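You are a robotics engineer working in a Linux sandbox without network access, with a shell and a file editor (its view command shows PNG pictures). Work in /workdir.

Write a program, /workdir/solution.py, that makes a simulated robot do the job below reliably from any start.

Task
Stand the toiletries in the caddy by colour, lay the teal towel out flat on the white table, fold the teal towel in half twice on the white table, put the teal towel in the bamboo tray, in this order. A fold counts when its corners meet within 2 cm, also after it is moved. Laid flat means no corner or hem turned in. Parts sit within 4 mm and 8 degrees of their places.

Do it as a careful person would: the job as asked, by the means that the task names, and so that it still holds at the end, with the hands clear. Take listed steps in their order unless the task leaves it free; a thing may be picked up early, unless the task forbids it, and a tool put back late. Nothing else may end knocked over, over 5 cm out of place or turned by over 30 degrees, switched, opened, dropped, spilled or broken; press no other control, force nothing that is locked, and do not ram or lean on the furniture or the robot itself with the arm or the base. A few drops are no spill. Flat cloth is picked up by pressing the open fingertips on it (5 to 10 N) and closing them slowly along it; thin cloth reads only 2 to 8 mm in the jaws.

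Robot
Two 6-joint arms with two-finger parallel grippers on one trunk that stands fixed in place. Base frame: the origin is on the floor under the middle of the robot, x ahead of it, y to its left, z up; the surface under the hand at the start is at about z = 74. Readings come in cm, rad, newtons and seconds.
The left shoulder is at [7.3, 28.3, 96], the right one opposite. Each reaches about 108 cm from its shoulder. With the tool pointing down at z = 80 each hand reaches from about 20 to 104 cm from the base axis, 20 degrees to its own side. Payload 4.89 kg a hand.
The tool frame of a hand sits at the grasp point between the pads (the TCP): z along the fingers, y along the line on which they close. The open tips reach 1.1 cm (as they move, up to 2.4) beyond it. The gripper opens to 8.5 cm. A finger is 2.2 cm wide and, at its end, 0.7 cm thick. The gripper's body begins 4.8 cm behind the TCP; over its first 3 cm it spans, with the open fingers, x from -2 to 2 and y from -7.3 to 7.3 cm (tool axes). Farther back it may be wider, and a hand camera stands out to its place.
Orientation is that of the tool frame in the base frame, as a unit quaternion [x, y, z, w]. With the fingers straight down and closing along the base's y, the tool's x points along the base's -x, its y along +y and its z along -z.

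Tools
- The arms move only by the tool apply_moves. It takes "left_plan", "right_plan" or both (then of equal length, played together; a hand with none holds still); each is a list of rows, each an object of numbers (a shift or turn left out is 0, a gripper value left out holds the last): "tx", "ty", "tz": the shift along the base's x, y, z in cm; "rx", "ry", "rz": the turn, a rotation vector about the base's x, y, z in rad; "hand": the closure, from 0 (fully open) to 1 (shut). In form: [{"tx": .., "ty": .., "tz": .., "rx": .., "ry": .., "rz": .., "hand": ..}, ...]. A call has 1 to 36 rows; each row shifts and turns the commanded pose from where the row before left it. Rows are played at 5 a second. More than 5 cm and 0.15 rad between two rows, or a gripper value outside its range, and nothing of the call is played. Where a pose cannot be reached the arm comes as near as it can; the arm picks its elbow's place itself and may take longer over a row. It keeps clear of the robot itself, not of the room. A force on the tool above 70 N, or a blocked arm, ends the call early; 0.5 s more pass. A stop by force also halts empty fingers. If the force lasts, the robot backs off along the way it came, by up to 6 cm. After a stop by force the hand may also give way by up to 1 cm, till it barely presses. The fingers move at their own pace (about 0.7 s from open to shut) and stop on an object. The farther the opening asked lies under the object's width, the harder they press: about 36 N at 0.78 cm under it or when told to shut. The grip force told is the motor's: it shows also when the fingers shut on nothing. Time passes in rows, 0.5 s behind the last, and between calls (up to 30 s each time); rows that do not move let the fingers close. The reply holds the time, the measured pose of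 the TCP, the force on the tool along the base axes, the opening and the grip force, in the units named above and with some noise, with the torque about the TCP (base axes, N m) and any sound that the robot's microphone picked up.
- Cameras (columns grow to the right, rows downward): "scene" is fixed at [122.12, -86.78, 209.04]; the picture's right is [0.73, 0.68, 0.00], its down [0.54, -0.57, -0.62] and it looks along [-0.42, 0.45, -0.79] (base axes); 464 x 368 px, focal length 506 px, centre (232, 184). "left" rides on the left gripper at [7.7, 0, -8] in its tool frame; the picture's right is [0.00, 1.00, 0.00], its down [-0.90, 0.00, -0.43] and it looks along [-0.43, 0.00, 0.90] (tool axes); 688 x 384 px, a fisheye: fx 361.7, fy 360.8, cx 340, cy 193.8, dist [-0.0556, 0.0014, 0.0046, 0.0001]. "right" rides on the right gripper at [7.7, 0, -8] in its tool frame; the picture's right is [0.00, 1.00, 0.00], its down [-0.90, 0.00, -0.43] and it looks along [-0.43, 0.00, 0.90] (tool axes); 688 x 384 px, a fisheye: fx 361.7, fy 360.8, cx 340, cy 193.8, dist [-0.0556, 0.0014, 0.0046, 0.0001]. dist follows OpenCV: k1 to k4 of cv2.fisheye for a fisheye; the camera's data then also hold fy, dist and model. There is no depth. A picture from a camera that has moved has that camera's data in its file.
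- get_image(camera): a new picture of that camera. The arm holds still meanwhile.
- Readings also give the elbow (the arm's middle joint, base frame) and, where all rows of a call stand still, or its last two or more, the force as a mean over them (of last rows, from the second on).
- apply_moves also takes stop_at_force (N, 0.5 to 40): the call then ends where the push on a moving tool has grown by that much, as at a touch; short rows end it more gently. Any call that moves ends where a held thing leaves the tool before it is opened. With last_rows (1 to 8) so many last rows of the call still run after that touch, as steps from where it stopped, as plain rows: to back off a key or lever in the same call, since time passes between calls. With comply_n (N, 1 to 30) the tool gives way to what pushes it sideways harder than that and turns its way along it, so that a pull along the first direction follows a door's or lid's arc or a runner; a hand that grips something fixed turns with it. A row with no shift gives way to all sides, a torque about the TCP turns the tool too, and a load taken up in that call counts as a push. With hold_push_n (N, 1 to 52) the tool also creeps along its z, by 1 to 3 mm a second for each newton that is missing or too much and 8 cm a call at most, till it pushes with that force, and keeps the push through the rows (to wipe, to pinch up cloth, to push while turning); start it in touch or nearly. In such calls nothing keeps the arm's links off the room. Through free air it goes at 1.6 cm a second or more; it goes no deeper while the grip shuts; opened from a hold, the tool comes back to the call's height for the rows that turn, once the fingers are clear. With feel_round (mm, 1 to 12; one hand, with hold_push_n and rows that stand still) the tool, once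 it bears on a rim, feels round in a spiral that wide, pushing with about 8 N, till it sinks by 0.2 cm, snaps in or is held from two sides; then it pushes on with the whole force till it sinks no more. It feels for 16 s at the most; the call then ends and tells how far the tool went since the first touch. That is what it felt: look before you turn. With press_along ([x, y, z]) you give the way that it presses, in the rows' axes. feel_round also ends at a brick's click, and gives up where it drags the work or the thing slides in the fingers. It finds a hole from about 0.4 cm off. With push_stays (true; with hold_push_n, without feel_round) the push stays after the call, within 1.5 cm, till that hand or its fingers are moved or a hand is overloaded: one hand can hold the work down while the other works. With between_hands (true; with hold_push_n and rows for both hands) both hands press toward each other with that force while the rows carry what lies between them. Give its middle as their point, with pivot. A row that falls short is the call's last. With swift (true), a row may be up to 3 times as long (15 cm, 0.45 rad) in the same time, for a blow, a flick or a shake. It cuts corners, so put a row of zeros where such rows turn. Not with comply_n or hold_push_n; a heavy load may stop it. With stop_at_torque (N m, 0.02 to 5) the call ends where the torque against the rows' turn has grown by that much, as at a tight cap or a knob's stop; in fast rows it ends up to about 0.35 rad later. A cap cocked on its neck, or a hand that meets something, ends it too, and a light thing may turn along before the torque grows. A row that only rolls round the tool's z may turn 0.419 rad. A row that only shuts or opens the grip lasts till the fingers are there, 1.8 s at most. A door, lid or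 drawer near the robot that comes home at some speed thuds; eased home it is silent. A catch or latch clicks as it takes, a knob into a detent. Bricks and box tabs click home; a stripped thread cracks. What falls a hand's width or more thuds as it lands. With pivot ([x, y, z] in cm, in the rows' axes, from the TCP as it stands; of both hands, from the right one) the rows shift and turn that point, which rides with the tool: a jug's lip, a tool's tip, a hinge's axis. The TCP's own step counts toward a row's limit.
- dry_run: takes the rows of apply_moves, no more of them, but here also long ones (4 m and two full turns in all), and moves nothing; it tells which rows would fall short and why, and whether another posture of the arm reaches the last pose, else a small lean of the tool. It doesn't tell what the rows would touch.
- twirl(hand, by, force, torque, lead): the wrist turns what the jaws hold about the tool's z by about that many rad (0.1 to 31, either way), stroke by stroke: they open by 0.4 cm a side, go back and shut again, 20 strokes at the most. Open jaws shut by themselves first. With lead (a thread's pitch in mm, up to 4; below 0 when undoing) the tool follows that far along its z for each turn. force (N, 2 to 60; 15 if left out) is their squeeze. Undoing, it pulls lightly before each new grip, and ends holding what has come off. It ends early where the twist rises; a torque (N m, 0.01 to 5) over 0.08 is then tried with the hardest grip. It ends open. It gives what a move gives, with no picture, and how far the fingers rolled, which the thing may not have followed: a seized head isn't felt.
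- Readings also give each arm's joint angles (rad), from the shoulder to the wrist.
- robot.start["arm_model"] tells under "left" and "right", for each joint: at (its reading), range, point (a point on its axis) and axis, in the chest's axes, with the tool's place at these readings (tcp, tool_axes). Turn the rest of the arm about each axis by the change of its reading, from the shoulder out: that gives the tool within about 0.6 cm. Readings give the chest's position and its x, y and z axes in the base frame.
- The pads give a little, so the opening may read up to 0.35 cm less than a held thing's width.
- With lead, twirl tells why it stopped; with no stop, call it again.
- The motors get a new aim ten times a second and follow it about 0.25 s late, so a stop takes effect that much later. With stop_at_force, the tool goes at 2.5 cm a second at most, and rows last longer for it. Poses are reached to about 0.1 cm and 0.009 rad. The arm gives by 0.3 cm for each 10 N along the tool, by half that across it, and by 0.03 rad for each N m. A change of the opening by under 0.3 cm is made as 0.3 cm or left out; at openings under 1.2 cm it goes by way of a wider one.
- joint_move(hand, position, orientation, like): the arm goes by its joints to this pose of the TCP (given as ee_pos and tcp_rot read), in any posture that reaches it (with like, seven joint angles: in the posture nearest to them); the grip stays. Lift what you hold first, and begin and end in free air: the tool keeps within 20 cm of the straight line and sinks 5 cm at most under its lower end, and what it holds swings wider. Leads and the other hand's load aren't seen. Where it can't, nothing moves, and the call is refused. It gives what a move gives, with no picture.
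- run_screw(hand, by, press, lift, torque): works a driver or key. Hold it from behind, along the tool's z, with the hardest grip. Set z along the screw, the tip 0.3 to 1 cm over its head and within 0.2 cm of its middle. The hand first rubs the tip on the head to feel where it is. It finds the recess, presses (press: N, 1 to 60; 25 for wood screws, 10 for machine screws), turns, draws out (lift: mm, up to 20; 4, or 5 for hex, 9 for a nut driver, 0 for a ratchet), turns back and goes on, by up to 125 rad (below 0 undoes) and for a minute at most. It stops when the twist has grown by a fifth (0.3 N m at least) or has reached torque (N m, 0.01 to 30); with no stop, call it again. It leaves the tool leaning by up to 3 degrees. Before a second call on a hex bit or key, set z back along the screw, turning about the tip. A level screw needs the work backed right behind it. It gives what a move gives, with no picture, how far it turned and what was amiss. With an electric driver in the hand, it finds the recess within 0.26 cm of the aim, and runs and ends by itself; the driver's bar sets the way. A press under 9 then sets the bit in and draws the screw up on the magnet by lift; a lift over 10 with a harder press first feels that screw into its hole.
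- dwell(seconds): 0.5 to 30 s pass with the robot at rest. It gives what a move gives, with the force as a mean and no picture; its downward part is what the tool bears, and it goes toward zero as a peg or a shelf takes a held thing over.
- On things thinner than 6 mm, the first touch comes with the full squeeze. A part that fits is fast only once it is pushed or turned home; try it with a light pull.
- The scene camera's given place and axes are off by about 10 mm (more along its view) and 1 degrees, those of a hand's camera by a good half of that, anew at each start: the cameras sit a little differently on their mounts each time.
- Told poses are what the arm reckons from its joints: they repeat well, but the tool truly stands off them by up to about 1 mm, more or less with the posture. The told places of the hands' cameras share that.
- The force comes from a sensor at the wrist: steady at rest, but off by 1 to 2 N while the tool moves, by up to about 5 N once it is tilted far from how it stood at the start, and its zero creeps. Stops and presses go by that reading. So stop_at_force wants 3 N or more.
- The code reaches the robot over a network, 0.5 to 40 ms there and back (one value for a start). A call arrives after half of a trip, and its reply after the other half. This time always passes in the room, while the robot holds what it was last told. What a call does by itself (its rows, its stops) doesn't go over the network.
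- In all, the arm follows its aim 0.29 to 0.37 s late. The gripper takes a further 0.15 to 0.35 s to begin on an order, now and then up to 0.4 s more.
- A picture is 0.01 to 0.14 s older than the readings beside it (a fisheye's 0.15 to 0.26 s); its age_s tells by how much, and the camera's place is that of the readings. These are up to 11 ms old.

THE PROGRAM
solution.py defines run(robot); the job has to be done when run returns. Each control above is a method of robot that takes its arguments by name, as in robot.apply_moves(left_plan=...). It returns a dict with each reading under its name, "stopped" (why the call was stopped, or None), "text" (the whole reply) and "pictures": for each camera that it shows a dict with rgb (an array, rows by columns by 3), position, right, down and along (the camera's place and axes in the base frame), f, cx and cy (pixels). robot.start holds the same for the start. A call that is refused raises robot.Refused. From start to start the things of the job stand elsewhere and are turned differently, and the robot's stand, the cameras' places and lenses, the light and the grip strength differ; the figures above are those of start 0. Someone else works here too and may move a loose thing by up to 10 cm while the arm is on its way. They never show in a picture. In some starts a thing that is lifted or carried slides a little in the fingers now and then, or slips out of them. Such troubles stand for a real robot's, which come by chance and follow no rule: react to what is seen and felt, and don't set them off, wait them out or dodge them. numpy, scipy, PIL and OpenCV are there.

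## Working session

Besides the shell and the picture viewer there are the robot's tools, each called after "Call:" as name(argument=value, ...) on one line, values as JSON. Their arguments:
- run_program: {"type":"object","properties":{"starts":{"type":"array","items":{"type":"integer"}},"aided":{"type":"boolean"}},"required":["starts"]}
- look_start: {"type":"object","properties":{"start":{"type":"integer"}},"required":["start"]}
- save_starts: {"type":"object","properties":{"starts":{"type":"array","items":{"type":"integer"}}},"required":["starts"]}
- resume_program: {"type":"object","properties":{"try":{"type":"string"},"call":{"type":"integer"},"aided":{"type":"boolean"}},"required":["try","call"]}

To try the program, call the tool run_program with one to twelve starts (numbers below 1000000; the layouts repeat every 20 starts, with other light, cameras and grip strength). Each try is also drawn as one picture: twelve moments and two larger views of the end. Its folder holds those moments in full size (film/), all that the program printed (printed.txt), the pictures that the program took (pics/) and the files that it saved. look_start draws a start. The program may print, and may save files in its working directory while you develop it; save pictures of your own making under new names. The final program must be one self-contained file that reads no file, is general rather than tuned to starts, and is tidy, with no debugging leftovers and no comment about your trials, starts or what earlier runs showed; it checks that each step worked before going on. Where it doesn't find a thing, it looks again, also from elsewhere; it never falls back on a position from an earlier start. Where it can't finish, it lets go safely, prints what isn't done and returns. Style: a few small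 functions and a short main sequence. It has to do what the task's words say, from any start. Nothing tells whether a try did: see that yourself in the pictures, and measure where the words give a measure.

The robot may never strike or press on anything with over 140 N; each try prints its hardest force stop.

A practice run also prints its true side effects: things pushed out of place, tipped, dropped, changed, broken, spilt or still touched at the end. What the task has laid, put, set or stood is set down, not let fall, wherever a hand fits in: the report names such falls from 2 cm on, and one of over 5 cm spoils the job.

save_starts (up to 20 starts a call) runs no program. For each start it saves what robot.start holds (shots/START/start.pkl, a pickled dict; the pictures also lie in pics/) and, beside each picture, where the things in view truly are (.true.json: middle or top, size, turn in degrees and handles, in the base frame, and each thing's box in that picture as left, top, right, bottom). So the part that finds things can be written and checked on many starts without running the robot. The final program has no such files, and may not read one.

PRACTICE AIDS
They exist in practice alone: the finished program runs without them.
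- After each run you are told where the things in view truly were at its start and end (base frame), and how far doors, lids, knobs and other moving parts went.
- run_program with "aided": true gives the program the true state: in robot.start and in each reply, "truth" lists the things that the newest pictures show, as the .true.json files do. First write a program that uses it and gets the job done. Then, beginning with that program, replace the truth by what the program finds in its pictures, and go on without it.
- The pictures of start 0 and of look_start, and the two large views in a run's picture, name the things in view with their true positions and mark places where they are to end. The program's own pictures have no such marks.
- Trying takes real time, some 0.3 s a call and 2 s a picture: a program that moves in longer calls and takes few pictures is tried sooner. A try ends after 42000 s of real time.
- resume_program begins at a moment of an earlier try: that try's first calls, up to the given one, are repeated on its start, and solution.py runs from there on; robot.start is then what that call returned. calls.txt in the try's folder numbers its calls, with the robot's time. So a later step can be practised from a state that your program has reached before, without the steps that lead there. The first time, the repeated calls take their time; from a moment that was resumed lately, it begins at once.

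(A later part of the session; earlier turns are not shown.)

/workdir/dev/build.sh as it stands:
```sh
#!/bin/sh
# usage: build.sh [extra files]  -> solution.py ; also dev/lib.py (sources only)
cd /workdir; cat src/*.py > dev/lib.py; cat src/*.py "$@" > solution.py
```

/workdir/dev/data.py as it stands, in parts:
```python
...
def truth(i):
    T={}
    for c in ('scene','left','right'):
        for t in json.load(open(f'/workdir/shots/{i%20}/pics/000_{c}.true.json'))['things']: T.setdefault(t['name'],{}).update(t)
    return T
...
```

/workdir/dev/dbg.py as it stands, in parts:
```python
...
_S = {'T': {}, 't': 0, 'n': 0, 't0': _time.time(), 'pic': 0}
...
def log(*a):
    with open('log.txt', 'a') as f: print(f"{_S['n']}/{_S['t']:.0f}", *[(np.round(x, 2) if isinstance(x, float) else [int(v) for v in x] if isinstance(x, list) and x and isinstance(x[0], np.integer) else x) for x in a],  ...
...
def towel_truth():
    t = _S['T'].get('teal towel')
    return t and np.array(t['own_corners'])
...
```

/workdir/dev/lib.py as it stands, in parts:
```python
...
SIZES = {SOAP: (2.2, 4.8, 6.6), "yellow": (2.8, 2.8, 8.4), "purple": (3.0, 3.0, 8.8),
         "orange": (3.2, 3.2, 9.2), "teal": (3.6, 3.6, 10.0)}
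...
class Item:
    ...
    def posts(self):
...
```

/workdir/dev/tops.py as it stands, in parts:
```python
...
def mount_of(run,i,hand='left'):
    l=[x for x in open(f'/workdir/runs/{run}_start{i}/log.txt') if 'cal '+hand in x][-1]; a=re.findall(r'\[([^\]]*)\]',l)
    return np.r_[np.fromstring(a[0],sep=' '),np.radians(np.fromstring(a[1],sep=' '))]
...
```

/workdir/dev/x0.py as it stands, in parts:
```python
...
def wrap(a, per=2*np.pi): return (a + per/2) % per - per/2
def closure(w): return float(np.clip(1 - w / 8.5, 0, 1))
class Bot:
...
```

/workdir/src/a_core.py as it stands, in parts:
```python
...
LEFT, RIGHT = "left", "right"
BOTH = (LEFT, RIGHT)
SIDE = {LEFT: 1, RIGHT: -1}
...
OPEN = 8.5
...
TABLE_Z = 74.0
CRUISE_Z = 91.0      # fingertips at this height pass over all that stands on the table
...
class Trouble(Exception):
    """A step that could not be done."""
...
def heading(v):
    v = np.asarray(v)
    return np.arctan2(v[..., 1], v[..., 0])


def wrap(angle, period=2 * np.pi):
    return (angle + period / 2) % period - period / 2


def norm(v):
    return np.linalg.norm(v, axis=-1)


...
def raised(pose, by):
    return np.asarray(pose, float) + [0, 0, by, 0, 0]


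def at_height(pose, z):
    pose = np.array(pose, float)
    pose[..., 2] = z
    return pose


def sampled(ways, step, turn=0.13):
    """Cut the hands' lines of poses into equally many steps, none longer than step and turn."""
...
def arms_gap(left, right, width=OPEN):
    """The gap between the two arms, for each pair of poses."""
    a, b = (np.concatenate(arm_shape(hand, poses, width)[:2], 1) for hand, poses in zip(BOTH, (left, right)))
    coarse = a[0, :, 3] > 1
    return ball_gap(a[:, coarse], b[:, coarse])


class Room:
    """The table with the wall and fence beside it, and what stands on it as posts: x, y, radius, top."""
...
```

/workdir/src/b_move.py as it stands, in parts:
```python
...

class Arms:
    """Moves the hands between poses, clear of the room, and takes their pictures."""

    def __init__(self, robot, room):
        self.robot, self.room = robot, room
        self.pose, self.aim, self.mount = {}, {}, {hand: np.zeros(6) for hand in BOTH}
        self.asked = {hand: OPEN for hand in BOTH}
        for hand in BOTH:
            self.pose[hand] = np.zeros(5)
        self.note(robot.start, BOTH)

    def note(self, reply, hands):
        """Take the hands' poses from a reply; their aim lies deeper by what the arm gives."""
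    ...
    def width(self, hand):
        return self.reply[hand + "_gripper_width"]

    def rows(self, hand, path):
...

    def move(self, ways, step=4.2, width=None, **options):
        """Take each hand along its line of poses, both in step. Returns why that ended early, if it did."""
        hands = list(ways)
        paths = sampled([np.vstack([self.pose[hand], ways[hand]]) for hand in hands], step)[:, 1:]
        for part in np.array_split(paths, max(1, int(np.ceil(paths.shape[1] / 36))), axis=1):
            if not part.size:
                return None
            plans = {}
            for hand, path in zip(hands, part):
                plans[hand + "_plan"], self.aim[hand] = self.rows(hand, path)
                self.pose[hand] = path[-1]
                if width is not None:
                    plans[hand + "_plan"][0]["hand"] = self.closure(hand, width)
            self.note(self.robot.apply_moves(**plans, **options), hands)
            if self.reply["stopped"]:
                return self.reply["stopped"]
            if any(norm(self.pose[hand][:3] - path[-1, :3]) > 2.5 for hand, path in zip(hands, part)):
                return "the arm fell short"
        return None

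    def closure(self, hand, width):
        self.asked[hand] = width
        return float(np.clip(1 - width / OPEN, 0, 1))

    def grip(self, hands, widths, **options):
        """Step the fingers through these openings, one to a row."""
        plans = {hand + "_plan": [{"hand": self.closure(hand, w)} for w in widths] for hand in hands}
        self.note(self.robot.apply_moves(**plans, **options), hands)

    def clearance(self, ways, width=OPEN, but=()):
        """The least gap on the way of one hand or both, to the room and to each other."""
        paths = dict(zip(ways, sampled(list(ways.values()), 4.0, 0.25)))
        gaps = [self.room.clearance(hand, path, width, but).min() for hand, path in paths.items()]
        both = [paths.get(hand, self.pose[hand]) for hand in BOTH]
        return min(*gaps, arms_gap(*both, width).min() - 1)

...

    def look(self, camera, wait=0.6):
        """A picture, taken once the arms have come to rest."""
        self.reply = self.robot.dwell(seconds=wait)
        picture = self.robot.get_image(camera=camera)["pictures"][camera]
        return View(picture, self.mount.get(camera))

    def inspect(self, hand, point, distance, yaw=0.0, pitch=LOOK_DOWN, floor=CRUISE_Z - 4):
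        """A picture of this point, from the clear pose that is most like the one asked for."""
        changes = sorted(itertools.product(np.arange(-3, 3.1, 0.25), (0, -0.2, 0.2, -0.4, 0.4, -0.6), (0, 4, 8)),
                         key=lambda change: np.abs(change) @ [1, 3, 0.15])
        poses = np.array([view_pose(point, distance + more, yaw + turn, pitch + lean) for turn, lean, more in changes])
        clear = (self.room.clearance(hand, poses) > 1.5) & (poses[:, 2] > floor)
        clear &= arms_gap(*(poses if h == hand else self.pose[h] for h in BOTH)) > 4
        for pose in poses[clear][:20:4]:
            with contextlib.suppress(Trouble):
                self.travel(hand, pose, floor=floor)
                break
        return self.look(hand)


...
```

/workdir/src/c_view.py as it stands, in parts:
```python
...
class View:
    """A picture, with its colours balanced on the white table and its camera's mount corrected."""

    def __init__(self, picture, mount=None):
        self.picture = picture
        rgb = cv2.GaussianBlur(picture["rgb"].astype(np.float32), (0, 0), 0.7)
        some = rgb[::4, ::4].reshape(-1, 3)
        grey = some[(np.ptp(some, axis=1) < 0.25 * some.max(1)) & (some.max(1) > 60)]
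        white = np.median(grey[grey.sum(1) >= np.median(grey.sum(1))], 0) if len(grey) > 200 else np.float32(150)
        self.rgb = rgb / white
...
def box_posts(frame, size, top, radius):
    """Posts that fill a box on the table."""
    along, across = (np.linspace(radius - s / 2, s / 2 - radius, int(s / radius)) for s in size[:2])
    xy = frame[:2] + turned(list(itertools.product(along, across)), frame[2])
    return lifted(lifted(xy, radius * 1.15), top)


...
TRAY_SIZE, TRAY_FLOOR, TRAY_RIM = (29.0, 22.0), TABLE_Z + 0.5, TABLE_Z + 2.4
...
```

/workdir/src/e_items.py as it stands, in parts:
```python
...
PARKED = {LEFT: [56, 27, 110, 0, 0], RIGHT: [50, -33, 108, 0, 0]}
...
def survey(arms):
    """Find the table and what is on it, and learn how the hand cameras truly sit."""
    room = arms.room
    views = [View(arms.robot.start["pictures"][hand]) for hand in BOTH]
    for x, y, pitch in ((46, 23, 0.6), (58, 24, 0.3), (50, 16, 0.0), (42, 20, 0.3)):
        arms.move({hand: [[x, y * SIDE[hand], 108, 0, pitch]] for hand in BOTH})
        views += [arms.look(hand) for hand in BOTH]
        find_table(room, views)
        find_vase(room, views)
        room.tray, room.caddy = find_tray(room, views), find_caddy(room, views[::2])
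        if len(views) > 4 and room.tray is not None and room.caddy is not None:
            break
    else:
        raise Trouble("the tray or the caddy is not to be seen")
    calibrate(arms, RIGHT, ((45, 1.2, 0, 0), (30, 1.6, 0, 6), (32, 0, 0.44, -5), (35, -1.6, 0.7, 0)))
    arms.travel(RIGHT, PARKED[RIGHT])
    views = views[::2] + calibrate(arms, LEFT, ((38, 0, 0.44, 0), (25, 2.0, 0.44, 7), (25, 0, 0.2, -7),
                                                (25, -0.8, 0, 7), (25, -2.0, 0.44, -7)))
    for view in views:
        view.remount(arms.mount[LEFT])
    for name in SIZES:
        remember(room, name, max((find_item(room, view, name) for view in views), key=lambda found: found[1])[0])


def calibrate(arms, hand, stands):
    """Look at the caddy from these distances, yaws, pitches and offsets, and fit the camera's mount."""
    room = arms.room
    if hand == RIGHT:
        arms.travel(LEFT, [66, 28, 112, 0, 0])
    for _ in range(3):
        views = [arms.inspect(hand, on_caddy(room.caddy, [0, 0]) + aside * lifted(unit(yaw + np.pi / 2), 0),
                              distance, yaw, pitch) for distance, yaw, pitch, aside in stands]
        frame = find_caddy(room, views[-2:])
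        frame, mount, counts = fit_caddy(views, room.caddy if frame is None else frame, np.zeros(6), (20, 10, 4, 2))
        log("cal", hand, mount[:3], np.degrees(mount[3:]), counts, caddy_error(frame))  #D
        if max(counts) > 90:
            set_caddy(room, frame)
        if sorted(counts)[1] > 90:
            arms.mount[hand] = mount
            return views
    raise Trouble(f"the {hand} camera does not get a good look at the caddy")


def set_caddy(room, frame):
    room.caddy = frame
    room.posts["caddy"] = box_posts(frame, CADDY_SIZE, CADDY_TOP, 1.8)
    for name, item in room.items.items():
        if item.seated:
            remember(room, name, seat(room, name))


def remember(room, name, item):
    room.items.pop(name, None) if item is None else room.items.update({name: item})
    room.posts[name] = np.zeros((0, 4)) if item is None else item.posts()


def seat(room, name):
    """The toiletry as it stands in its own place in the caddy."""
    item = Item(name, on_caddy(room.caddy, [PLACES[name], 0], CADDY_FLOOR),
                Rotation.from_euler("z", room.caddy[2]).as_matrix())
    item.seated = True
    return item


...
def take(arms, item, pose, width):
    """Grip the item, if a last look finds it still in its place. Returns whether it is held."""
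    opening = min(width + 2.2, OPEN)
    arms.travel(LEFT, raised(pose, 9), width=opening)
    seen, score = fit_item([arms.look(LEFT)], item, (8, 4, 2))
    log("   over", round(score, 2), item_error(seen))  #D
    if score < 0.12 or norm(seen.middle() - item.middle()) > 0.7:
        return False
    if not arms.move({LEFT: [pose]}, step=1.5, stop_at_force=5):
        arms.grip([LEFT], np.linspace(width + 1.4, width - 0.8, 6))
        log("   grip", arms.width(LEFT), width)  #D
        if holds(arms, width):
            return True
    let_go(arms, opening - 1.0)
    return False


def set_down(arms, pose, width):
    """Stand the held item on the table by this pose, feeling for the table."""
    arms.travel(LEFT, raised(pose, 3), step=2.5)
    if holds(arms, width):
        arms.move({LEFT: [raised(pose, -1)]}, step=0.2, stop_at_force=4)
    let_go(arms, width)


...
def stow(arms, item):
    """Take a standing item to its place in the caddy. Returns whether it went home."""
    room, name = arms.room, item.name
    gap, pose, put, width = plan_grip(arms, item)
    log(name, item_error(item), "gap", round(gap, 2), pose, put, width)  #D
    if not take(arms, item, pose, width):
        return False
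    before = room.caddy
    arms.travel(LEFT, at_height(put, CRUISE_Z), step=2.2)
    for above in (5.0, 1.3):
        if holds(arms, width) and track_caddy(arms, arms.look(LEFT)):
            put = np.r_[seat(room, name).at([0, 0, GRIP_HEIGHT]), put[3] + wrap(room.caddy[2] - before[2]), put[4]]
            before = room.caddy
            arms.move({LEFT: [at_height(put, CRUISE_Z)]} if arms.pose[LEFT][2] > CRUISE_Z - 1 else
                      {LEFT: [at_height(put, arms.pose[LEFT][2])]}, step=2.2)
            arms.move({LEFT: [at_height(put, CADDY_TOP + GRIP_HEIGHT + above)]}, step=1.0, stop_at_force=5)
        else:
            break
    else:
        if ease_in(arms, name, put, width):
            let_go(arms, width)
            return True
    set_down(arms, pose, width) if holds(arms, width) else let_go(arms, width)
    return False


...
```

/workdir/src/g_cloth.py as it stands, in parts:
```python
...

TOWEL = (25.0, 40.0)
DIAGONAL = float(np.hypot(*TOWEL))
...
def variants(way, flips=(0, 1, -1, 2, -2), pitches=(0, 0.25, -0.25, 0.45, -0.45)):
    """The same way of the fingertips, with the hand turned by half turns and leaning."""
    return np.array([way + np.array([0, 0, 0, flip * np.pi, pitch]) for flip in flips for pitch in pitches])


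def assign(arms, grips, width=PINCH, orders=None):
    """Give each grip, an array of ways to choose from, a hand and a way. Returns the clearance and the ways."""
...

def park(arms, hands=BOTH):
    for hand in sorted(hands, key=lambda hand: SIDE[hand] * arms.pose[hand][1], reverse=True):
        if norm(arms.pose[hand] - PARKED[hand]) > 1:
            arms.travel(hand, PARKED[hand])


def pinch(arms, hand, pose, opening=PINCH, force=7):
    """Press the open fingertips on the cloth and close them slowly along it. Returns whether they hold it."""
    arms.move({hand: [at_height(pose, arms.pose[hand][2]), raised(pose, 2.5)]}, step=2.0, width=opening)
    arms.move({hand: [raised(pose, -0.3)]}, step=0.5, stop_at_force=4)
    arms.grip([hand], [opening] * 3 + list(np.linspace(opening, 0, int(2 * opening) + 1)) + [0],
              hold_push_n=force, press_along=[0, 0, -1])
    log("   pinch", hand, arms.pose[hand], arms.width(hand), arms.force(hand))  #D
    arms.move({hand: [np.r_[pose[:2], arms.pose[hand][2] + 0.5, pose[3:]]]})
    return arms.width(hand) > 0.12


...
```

View /workdir/dev/m1.png

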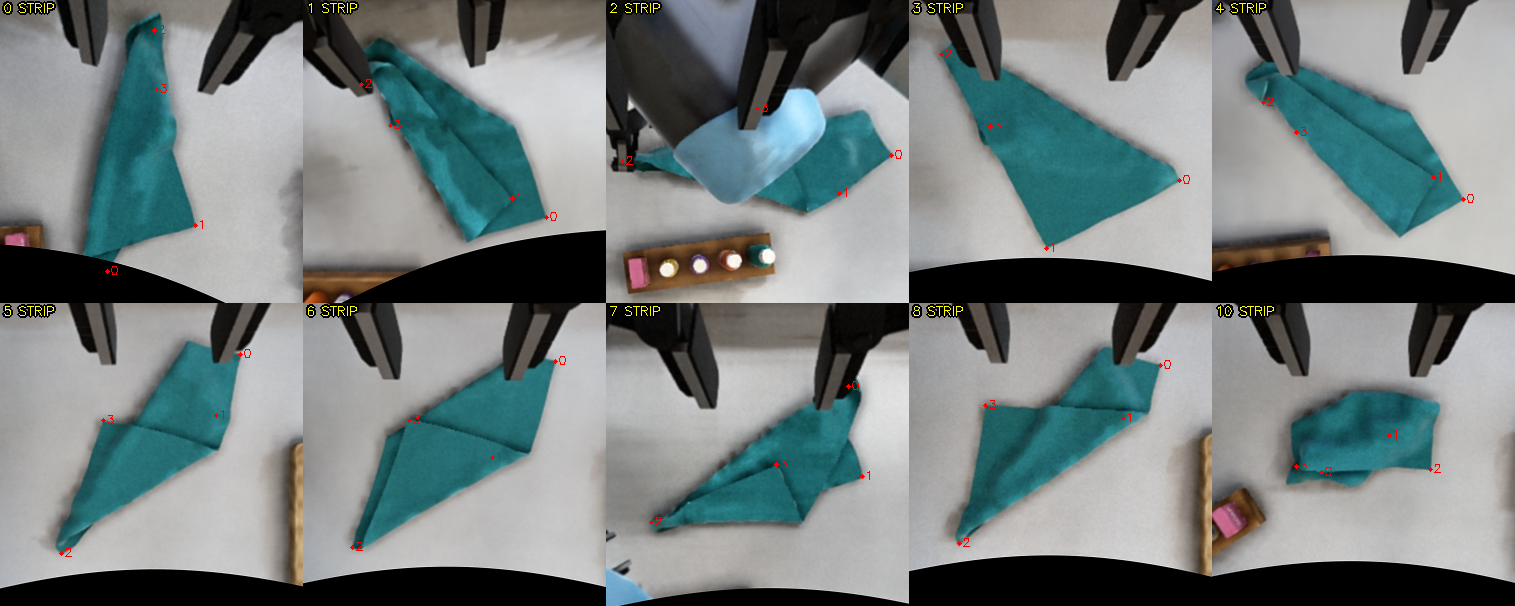

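View /workdir/dev/m.png

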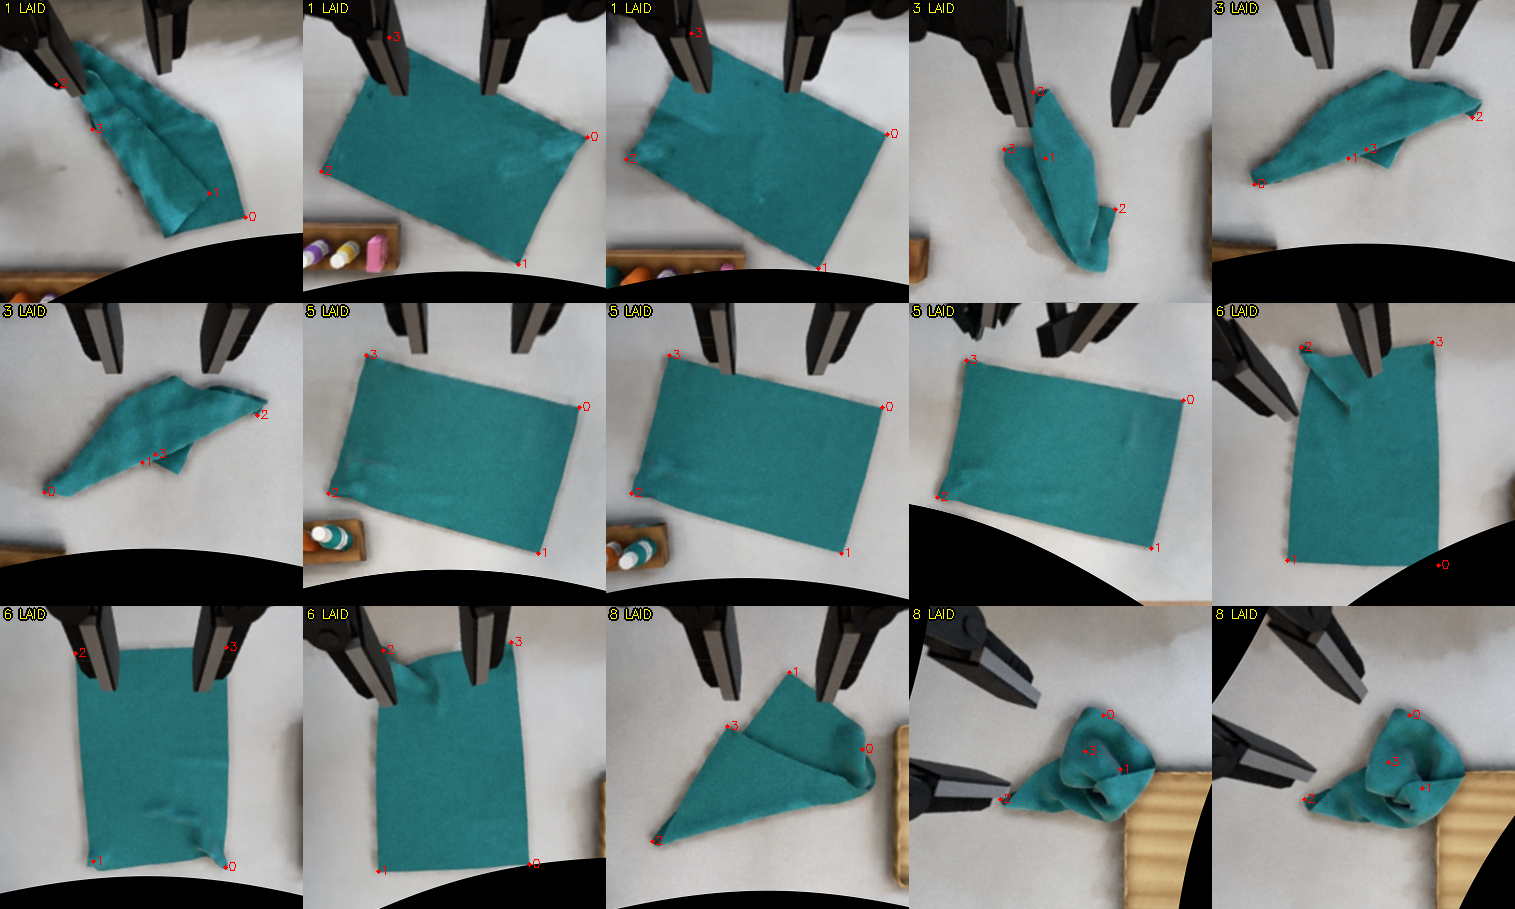

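```bash
cd /workdir && python3 - <<'E'
import re
s=open('src/b_move.py').read()
a=s.index('    def move('); b=s.index('    def closure')
s=s[:a]+'''    def move(self, ways, step=4.2, width=None, persist=True, **options):
        """Take each hand along its line of poses, both in step. Returns why that ended early, if it did.

        With persist, the hands go on even if what they hold slips out.
        """
        hands = list(ways)
        paths = sampled([np.vstack([self.pose[hand], ways[hand]]) for hand in hands], step)[:, 1:]
        while paths.size:
            plans, count = {}, min(paths.shape[1], 36)
            for hand, path in zip(hands, paths[:, :count]):
                plans[hand + "_plan"], self.aim[hand] = self.rows(hand, path)
                self.pose[hand] = path[-1]
                if width is not None:
                    plans[hand + "_plan"][0]["hand"] = closure(width)
            self.note(self.robot.apply_moves(**plans, **options), hands)
            now, stopped = np.array([self.pose[hand] for hand in hands])[:, None], self.reply["stopped"]
            apart = norm((paths[:, :count] - now) * [1, 1, 1, 10, 10]).max(0)
            if stopped and persist and "left the tool" in stopped:
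                count = apart.argmin()
            elif stopped or apart[-1] > 2.5:
                return stopped or "the arm fell short"
            paths = paths[:, count:]
            if paths.size:
                paths = sampled(np.concatenate([now, paths], 1), step * 1.01)[:, 1:]
        return None

'''+s[s.index('    def grip('):]
s=s.replace('self.closure(hand, w)','closure(w)').replace('''        self.asked = {hand: OPEN for hand in BOTH}
''','').replace('class Arms:','''def closure(width):
    return float(np.clip(1 - width / OPEN, 0, 1))


class Arms:''')
a=s.index('    def clearance('); b=s.index('    def look(')
s=s[:a]+'''    def clearance(self, ways, width=OPEN, others=None):
        """The least gap on the way of one hand or both, to the room and to each other."""
        paths = dict(zip(ways, sampled(list(ways.values()), 4.0, 0.25)))
        gaps = [self.room.clearance(hand, path, width).min() for hand, path in paths.items()]
        both = {**(others or self.pose), **paths}
        return min(*gaps, arms_gap(both[LEFT], both[RIGHT], width).min() - 0.5)

    def route(self, poses, goals, floor, width):
        """Clear ways for hands from poses to goals, up to floor, over and down; or None."""
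        if arms_gap(*({**poses, **goals}[hand] for hand in BOTH), width)[0] < 0.5:
            return None
        ends = {hand: [at_height(p, max(p[2], floor)) for p in (poses[hand], goals[hand])] for hand in goals}
        want = min(2.0, *(self.clearance({hand: [ends[hand][k]] for hand in goals}, width, poses) - 0.3 for k in (0, 1)))
        best = min(want, 0.3), None
        for hub in (None, (52, 22, 0), (52, 8, 0), (42, 16, 0), (62, 16, 0), (52, 34, 0), (50, 25, 14)):
            ways = {}
            for hand, (first, last) in ends.items():
                via = np.linspace(first, last, 4)[1:3]
                if hub:
                    via[:, :3] = hub[0], hub[1] * SIDE[hand], max(first[2], last[2]) + hub[2]
                ways[hand] = [first, *via, last]
            gap = self.clearance(ways, width, poses)
            if gap >= best[0]:
                best = gap, {hand: [*way, goals[hand]] for hand, way in ways.items()}
            if gap >= want:
                break
        return best[1]

    def travel(self, goals, floor=CRUISE_Z, width=None, step=4.2):
        """Take hands to their goals by clear ways: together, or else one after the other."""
        shape = max(width or 0, *(self.width(hand) for hand in goals))
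        for order in ([list(goals)], [[LEFT], [RIGHT]], [[RIGHT], [LEFT]])[:3 if len(goals) > 1 else 1]:
            poses, legs = dict(self.pose), []
            for hands in order:
                part = {hand: np.asarray(goals[hand], float) for hand in hands}
                legs.append(self.route(poses, part, floor, shape))
                poses.update(part)
            if None not in legs:
                break
        else:
            raise Trouble("there is no clear way for the hands")
        for leg in legs:
            stopped = self.move(leg, step, width)
            if stopped:
                raise Trouble(f"a move was cut short ({stopped})")

'''+s[b:]
s=s.replace("self.travel(hand, pose, floor=floor)","self.travel({hand: pose}, floor)")
open('src/b_move.py','w').write(s)
s=open('src/e_items.py').read()
s=s.replace("arms.travel(RIGHT, PARKED[RIGHT])","arms.travel({RIGHT: PARKED[RIGHT]})").replace("arms.travel(LEFT, [66, 28, 112, 0, 0])","arms.travel({LEFT: [66, 28, 112, 0, 0]})")
s=s.replace("arms.travel(LEFT, raised(pose, 9), ","arms.travel({LEFT: raised(pose, 9)}, ").replace("arms.travel(LEFT, raised(pose, 3), ","arms.travel({LEFT: raised(pose, 3)}, ").replace("arms.travel(LEFT, at_height(put, CRUISE_Z), ","arms.travel({LEFT: at_height(put, CRUISE_Z)}, ")
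assert 'travel(LEFT' not in s
open('src/e_items.py','w').write(s)
s=open('src/g_cloth.py').read()
s=s.replace("TOWEL = (25.0, 40.0)","TOWEL = (28.0, 42.0)")
a=s.index('def park('); b=s.index('def pinch(')
s=s[:a]+s[b:]
open('src/g_cloth.py','w').write(s)
E
cat > dev/mkres.py <<'E'
"""emit dev code that rebuilds room + mounts for resumed tries"""
import sys; sys.path.insert(0,'/workdir/dev')
from tops import *
D={}
for a in sys.argv[1:]:
    run,i=a.split(':'); i=int(i); T=truth(i)
    D[i]=dict(tb=T['white table']['top'][:2],caddy=[*T['caddy']['centre'][:2],float(np.radians(T['caddy']['yaw']))],m=[mount_of(run,i,h).round(4).tolist() for h in BOTH])
print(f'''
_RES = {D}
def resumed(robot):
    room = Room(); arms = Arms(robot, room); robot.get_image(camera='scene'); T = _S['T']
    i = min(_RES, key=lambda i: norm(np.subtract(_RES[i]['tb'], T['white table']['top'][:2])) + (norm(np.subtract(_RES[i]['caddy'][:2], T['caddy']['centre'][:2])) if 'caddy' in T else 0))
    d = _RES[i]; tb = np.array(d['tb']); room.low, room.high = tb - [34, 59], tb + [34, 59]
    set_caddy(room, np.array(d['caddy'])); room.posts['vase'] = np.array([[*(tb + [25, 45]), 7, 89.5]])
    room.tray = np.r_[tb + [-15, -37.5], 0]; room.posts['tray'] = box_posts(room.tray, TRAY_SIZE, TRAY_RIM, 3.0)
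    for k in SIZES: remember(room, k, seat(room, k))
    arms.mount = dict(zip(BOTH, np.array(d['m'])))
    return arms, i
''')
E
sh dev/build.sh; python3 dev/mkres.py 008:6 008:1 008:5 > dev/res.py
cat > dev/main_x2.py <<'E'
def tc(arms):
    arms.robot.get_image(camera='scene'); t = _S['T']['teal towel']
    return towel_truth(), t['lies_open'], t['top_z']
STY = dict(A=(1.63, 1.63, 'ou', 3.4), B=(2.3, 1.5, 'o', 3.4), C=(1.0, 1.5, 'o', 3.4), D=(1.5, 1.5, 'o', 4.6), E=(2.8, 1.5, 'o', 4.6), F=(1.5, 2.3, 'u', 3.4), G=(1.8, 1.8, 'x', 4.6))
def run(robot):
    arms, n = resumed(robot)
    trials = [(s, 7, 1) for s in 'BCDEAFG'] + [(s, 10, 0) for s in 'BCDE'] + [(s, 5, 1) for s in 'BCD']
    for t, (sty, force, rel) in enumerate(trials):
        C, op, top = tc(arms); ks = [0, 1] if t % 2 else [3, 2]
        src, dst = C[ks, :2], C[[3 - k for k in ks], :2]; u = (dst - src).mean(0); u /= norm(u); a, b, ax, w = STY[sty]; grips = []
        for k in range(2):
            o = src[k] - src[1 - k]; o -= (o @ u) * u; o /= norm(o); p = src[k] + a * u - b * o
            yaw = wrap(heading(dict(ou=o - u, o=o, u=u, x=o + u)[ax]), np.pi)
            grips.append(variants(np.array([[*p, TABLE_Z + 0.5, yaw, 0], [*(p + 6 * u), 86, yaw, 0]]), pitches=(0, 0.25, -0.25)))
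        gap, ways = assign(arms, grips, w); hands = list(ways)
        if gap < 0.3: log(sty, 'skip', gap); continue
        arms.travel({h: raised(ways[h][0], 2) for h in hands}, floor=82, width=w)
        arms.move({h: [raised(ways[h][0], 0.3)] for h in hands}, step=1)
        arms.grip(hands, [w] * 4 + list(np.linspace(w, 0, int(2 * w) + 1)) + [0], hold_push_n=force, press_along=[0, 0, -1])
        w0 = [arms.width(h) for h in hands]; z0 = [round(float(arms.pose[h][2]), 2) for h in hands]
        arms.move({h: [raised(ways[h][0], 1), ways[h][1]] for h in hands}, step=1.5); w1 = [arms.width(h) for h in hands]
        e = (ways[hands[0]][0] - ways[hands[1]][0]) * [1, 1, 0, 0, 0]; e /= norm(e); fs = []
        for s in (0, 0.4, 0.8, 1.2):
            arms.move({h: [ways[h][1] + sg * s * e] for h, sg in zip(hands, (1, -1))}); arms.reply = robot.dwell(seconds=0.5)
            fs.append(round(float((arms.force(hands[1]) - arms.force(hands[0])) @ e[:3] / 2), 1))
            if fs[-1] > 4: break
        w2 = [arms.width(h) for h in hands]; arms.look(hands[0], 0.5); C1 = towel_truth()
        back = np.r_[-0.7 * u, 0, 0, 0]
        arms.move({h: [ways[h][1], raised(ways[h][0], 1.5) + back, raised(ways[h][0], 0.4) + back] for h in hands}, step=1.5)
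        if rel: arms.grip(hands, [0, 0, 0] + list(np.linspace(1.2, w + 0.6, 6)), hold_push_n=3, press_along=[0, 0, -1])
        else: arms.grip(hands, np.linspace(1.2, w, 4))
        arms.move({h: [raised(ways[h][0], 3) + back, raised(ways[h][0], 9) + back] for h in hands}, step=1.5)
        arms.look(hands[0], 0.5); C2 = towel_truth(); tw = _S['T']['teal towel']
        log(sty, force, rel, 'pitch', [float(ways[h][0][4]) for h in hands], 'z', z0, 'w', w0, w1, w2, 'F', fs, 'cz', C1[ks, 2], '| after du', (C2[ks, :2] - src) @ u, 'z', C2[ks, 2], 'len', norm(C2[ks[0]] - C2[ks[1]]).round(1), norm(C2[ks[0]] - C2[3 - ks[0]]).round(1), tw['lies_open'], tw['top_z'])
E
sh dev/build.sh dev/res.py dev/main_x2.py dev/dbg.py; python3 -c "import solution"; tail -2 runs/008_start6/calls.txt runs/008_start1/calls.txt; grep -h LAID runs/008_start1/log.txt
```

```text
277/472 LAID [[47.9, -15.0, 74.3], [52.4, -8.3, 74.8], [72.5, 20.1, 74.3], [64.2, 13.5, 74.3]] 0.53 77.4
310/544 LAID [[53.6, -27.6, 74.8], [30.0, -14.9, 74.3], [47.2, 21.7, 74.3], [72.1, 9.0, 74.3]] 0.97 74.9
347/617 LAID [[59.1, -19.4, 74.3], [34.2, -6.6, 74.4], [54.4, 28.9, 74.9], [77.8, 17.0, 74.3]] 0.97 75.1tail: option used in invalid context -- 2
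```

Call:
resume_program(try="008_start6", call=318, aided=true)

```text
start 6: the program ran to its end; ended at 1058 s after 252 calls; force stops 0; side effects: none; picture: runs/009_start6/film.png
truly, at the start (base frame, cm): caddy middle [43.4, 41.5, 75.8], turned -6.0 degrees; shampoo miniature middle [71.9, 42.3, 79.0], turned -62.0 degrees; shower gel miniature middle [57.1, 26.4, 78.6], turned 105.0 degrees; lotion miniature middle [35.6, 30.7, 78.4], turned -48.0 degrees; after-sun miniature middle [76.3, 34.6, 78.2], turned -32.0 degrees; wrapped soap middle [63.1, 17.7, 77.3], turned 137.0 degrees; teal towel middle [46.4, -9.3, 76.2], its own corners [[40.9, 0.5, 74.6], [38.8, -10.2, 74.5], [37.9, -21.4, 74.6], [47.3, -2.7, 79.8]], 26% lying open; white table top [60.0, 0.0, 74.0], turned -90.0 degrees; bamboo tray top [45.0, -37.5, 74.5], turned -90.0 degrees; bamboo tray middle [45.0, -37.5, 75.2], turned -90.0 degrees; round vase middle [85.0, 45.0, 81.6], turned -90.0 degrees
truly, at the end (base frame, cm): caddy middle [43.4, 41.5, 75.8], turned -6.0 degrees; shampoo miniature middle [33.5, 42.7, 79.8], turned -63.0 degrees; shower gel miniature middle [38.4, 42.2, 79.4], turned 105.0 degrees; lotion miniature middle [43.4, 41.6, 79.2], turned -48.0 degrees; after-sun miniature middle [48.4, 41.0, 79.0], turned -32.0 degrees; wrapped soap middle [53.3, 40.4, 78.1], turned 174.0 degrees; teal towel middle [61.8, 3.1, 74.3], its own corners [[42.7, -12.5, 74.3], [40.4, 14.6, 74.7], [81.0, 18.9, 74.5], [83.5, -8.4, 75.1]], 100% lying open; white table top [60.0, 0.0, 74.0], turned -90.0 degrees; bamboo tray top [45.0, -37.5, 74.5], turned -90.0 degrees; bamboo tray middle [45.0, -37.5, 75.2], turned -90.0 degrees
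```

Call:
resume_program(try="008_start1", call=347, aided=true)

```text
start 1: the program ran to its end; ended at 1086 s after 252 calls; force stops 0; side effects: none; picture: runs/010_start1/film.png
truly, at the start (base frame, cm): caddy middle [34.2, 19.7, 75.8], turned -91.0 degrees; shampoo miniature middle [64.4, 23.7, 79.0], turned 173.0 degrees; shower gel miniature middle [54.0, 11.5, 78.6], turned -138.0 degrees; lotion miniature middle [48.0, 21.2, 78.4], turned 62.0 degrees; after-sun miniature middle [63.2, 41.1, 78.2], turned 49.0 degrees; wrapped soap middle [54.4, 24.6, 77.3], turned 26.0 degrees; teal towel middle [36.4, -13.0, 75.9], its own corners [[33.9, -2.1, 74.5], [28.9, -11.0, 74.5], [25.1, -24.7, 74.6], [38.5, -4.5, 80.1]], 29% lying open; white table top [55.0, -10.0, 74.0], turned -90.0 degrees; bamboo tray top [40.0, -47.5, 74.5], turned -90.0 degrees; round vase middle [80.0, 35.0, 81.6], turned -90.0 degrees; bamboo tray middle [40.0, -47.5, 75.2], turned -90.0 degrees
truly, at the end (base frame, cm): caddy middle [34.1, 19.7, 75.8], turned -91.0 degrees; shampoo miniature middle [34.2, 29.8, 79.8], turned 169.0 degrees; shower gel miniature middle [34.2, 24.7, 79.4], turned -79.0 degrees; lotion miniature middle [34.2, 19.8, 79.2], turned 62.0 degrees; after-sun miniature middle [34.1, 14.6, 79.0], turned 49.0 degrees; wrapped soap middle [34.0, 9.7, 78.1], turned 88.0 degrees; teal towel middle [52.4, 2.9, 74.3], its own corners [[55.7, -21.1, 74.3], [31.5, -9.2, 74.6], [49.1, 27.4, 74.5], [73.5, 15.2, 75.2]], 100% lying open; white table top [55.0, -10.0, 74.0], turned -90.0 degrees; bamboo tray top [40.0, -47.5, 74.5], turned -90.0 degrees; bamboo tray middle [40.0, -47.5, 75.2], turned -90.0 degrees
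```

```bash
cd /workdir; cat runs/009_start6/log.txt | cut -c1-260; echo; cat runs/010_start1/log.txt | cut -c1-260
```

```text
21/637 B 7 1 pitch [0.0, 0.0] z [74.27, 74.49] w [0.4, 0.43] [0.4, 0.4] [0.4, 0.4] F [0.3, 0.7, 2.1, 6.0] cz [85.  85.7] | after du [-1.27 -1.05] z [74.5 74.3] len 26.6 40.6 0.99 74.8
37/672 C 7 1 pitch [0.0, 0.0] z [74.3, 74.32] w [0.36, 0.49] [0.36, 0.43] [0.36, 0.43] F [3.1, 7.6] cz [86.3 85.9] | after du [-1.78 -1.62] z [74.5 74.3] len 27.3 41.1 1.0 74.7
55/701 D 7 1 pitch [0.0, 0.0] z [74.3, 74.3] w [0.43, 0.4] [0.43, 0.4] [0.43, 0.4] F [0.9, 3.3, 10.3] cz [87.2 86. ] | after du [-1.93 -1.39] z [74.8 74.3] len 26.7 40.0 0.98 75.0
73/736 E 7 1 pitch [0.0, 0.0] z [74.31, 74.33] w [0.4, 0.4] [0.4, 0.4] [0.4, 0.4] F [0.2, 3.6, 10.2] cz [84.6 84.5] | after du [-1.49 -1.54] z [74.3 74.3] len 27.1 40.8 0.98 75.7
78/753 !! stopped stopped in row 4 (right hand): the held thing left the tool; the commanded pose is now the measured one
94/773 A 7 1 pitch [0.0, 0.0] z [74.26, 74.3] w [0.0, 0.53] [0.0, 0.53] [0.0, 0.53] F [0.3, 0.6, 1.3, 0.8] cz [74.8 86.7] | after du [ 0.84 -0.65] z [74.8 74.8] len 18.9 40.5 0.86 76.6
108/800 F 7 1 pitch [0.0, 0.0] z [74.42, 74.43] w [0.76, 0.43] [0.63, 0.43] [0.69, 0.43] F [13.4] cz [85.6 84.9] | after du [-1.07 -1.01] z [74.3 74.3] len 26.7 40.6 0.87 76.7
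128/830 G 7 1 pitch [0.0, 0.0] z [74.27, 74.5] w [0.4, 0.53] [0.4, 0.49] [0.4, 0.49] F [0.4, 0.8, 0.8, 0.8] cz [85.  85.8] | after du [-1.84 -0.87] z [74.6 74.4] len 21.5 41.1 0.93 76.8
144/866 B 10 0 pitch [0.0, 0.0] z [74.29, 74.35] w [0.53, 0.36] [0.49, 0.36] [0.49, 0.36] F [1.2, 5.9] cz [85.6 84.7] | after du [-0.82 -2.05] z [74.3 74.3] len 27.1 40.8 0.96 76.4
164/894 C 10 0 pitch [0.0, 0.0] z [74.22, 74.33] w [0.23, 0.33] [0.23, 0.33] [0.23, 0.33] F [0.2, 0.8, 2.3, 4.6] cz [87.  86.4] | after du [-1.34 -1.58] z [74.9 74.8] len 26.2 40.9 0.98 75.2
182/927 D 10 0 pitch [0.0, 0.0] z [74.27, 74.29] w [0.43, 0.43] [0.43, 0.4] [0.43, 0.4] F [0.3, 2.4, 6.9] cz [86.5 86.2] | after du [-1.59 -2.23] z [74.6 74.4] len 27.2 40.7 1.0 75.3
200/955 E 10 0 pitch [0.0, 0.0] z [74.24, 74.3] w [0.4, 0.4] [0.4, 0.4] [0.4, 0.4] F [0.0, 2.9, 9.1] cz [84.7 84.9] | after du [-1.95 -1.93] z [74.5 74.4] len 27.4 41.2 1.0 75.0
216/991 B 5 1 pitch [0.0, 0.0] z [74.43, 74.43] w [0.49, 0.4] [0.49, 0.4] [0.43, 0.4] F [0.8, 4.3] cz [84.5 84.9] | after du [-1.72 -2.12] z [74.3 74.3] len 27.0 40.8 1.0 74.8
234/1023 C 5 1 pitch [0.0, 0.0] z [74.27, 74.39] w [0.43, 0.53] [0.4, 0.49] [0.4, 0.49] F [0.3, 3.4, 8.2] cz [87.4 87. ] | after du [-1.46 -2.01] z [75.1 74.5] len 27.0 41.3 1.0 75.1
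252/1058 D 5 1 pitch [0.0, 0.0] z [74.27, 74.33] w [0.4, 0.43] [0.4, 0.4] [0.4, 0.4] F [0.2, 1.8, 7.3] cz [86.  88.7] | after du [-1.77 -1.51] z [74.3 74.7] len 27.2 41.0 1.0 75.2
252/1058 wall 3126

19/656 B 7 1 pitch [-0.25, 0.0] z [74.66, 74.32] w [0.72, 0.68] [0.44, 0.44] [0.44, 0.44] F [-0.2, 2.3, 7.3] cz [84.9 84.7] | after du [-1.49 -1.88] z [74.3 74.4] len 26.8 40.8 1.0 74.9
37/686 C 7 1 pitch [0.0, 0.0] z [74.46, 74.28] w [0.44, 0.44] [0.44, 0.44] [0.44, 0.44] F [0.3, 3.8, 11.7] cz [85.5 85.9] | after du [-1.66 -2.  ] z [74.3 74.3] len 27.3 40.9 1.0 74.8
41/694 !! stopped stopped in row 10 (right hand): the held thing left the tool; the commanded pose is now the measured one
57/716 D 7 1 pitch [-0.25, 0.0] z [74.69, 74.26] w [2.64, 1.8] [2.04, 2.08] [2.04, 2.08] F [-0.2, 0.2, 0.2, 0.3] cz [74.3 74.4] | after du [-0.98 -0.86] z [74.3 74.3] len 26.9 40.7 0.99 75.1
75/749 E 7 1 pitch [0.0, 0.0] z [74.39, 74.27] w [0.44, 0.6] [0.44, 0.44] [0.44, 0.44] F [0.3, 3.4, 10.2] cz [84.6 84.7] | after du [-1.89 -1.34] z [74.3 74.3] len 26.8 41.3 0.98 76.1
80/762 !! stopped stopped in row 4 (right hand): the held thing left the tool; the commanded pose is now the measured one
96/783 A 7 1 pitch [-0.25, 0.0] z [74.6, 74.23] w [0.64, 0.44] [0.0, 0.4] [0.0, 0.4] F [-0.2, 0.0, 0.1, 0.1] cz [74.3 87.2] | after du [ 0.62 -0.66] z [74.3 75.3] len 18.5 40.9 0.86 77.2
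110/816 F 7 1 pitch [0.0, 0.0] z [74.52, 74.29] w [0.84, 0.76] [0.56, 0.72] [0.6, 0.76] F [8.4] cz [85.6 84.6] | after du [-1.17 -0.53] z [74.3 74.4] len 27.6 41.1 0.88 77.2
130/855 G 7 1 pitch [0.0, 0.0] z [74.46, 74.47] w [0.44, 0.64] [0.44, 0.48] [0.44, 0.48] F [-0.2, 0.4, 0.6, 0.2] cz [84.8 85.5] | after du [-1.56 -1.16] z [74.5 74.3] len 18.4 40.6 0.9 77.3
146/886 B 10 0 pitch [0.0, 0.0] z [74.41, 74.38] w [0.64, 0.44] [0.36, 0.44] [0.36, 0.44] F [1.6, 6.5] cz [85.2 84.7] | after du [-0.94 -1.97] z [74.3 74.4] len 27.0 40.6 0.94 76.7
166/922 C 10 0 pitch [0.0, 0.0] z [74.46, 74.24] w [0.8, 0.36] [0.2, 0.32] [0.2, 0.32] F [0.2, 0.4, 0.3, 0.5] cz [86.9 86.1] | after du [-0.98 -0.9 ] z [75. 75.] len 26.0 40.6 0.99 75.4
184/960 D 10 0 pitch [0.0, 0.0] z [74.4, 74.22] w [0.8, 0.6] [0.52, 0.6] [0.52, 0.36] F [0.2, 2.3, 7.2] cz [86.  88.6] | after du [-2.45 -2.39] z [74.3 74.4] len 27.0 41.0 1.0 74.9
202/991 E 10 0 pitch [0.0, 0.0] z [74.42, 74.24] w [0.48, 0.48] [0.44, 0.48] [0.44, 0.48] F [0.0, 1.3, 7.6] cz [84.6 84.7] | after du [-2.11  0.46] z [74.7 74.3] len 27.0 41.6 0.99 76.7
218/1021 B 5 1 pitch [0.0, 0.0] z [74.62, 74.53] w [0.44, 0.44] [0.44, 0.4] [0.44, 0.4] F [3.4, 8.4] cz [85.2 85.3] | after du [-1.57 -1.87] z [74.3 74.3] len 26.8 40.4 0.99 75.1
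236/1053 C 5 1 pitch [0.0, 0.0] z [74.46, 74.28] w [0.44, 0.32] [0.36, 0.32] [0.36, 0.32] F [0.4, 2.8, 7.6] cz [87.6 87.1] | after du [-1.26 -1.15] z [75.2 74.5] len 26.8 40.9 1.0 75.2
252/1086 D 5 1 pitch [0.0, 0.0] z [74.49, 74.26] w [0.64, 0.68] [0.48, 0.6] [0.48, 0.6] F [0.3, 4.8] cz [85.9 86.8] | after du [-2.23 -1.66] z [74.3 74.6] len 27.0 40.4 1.0 75.2
252/1086 wall 2824
```

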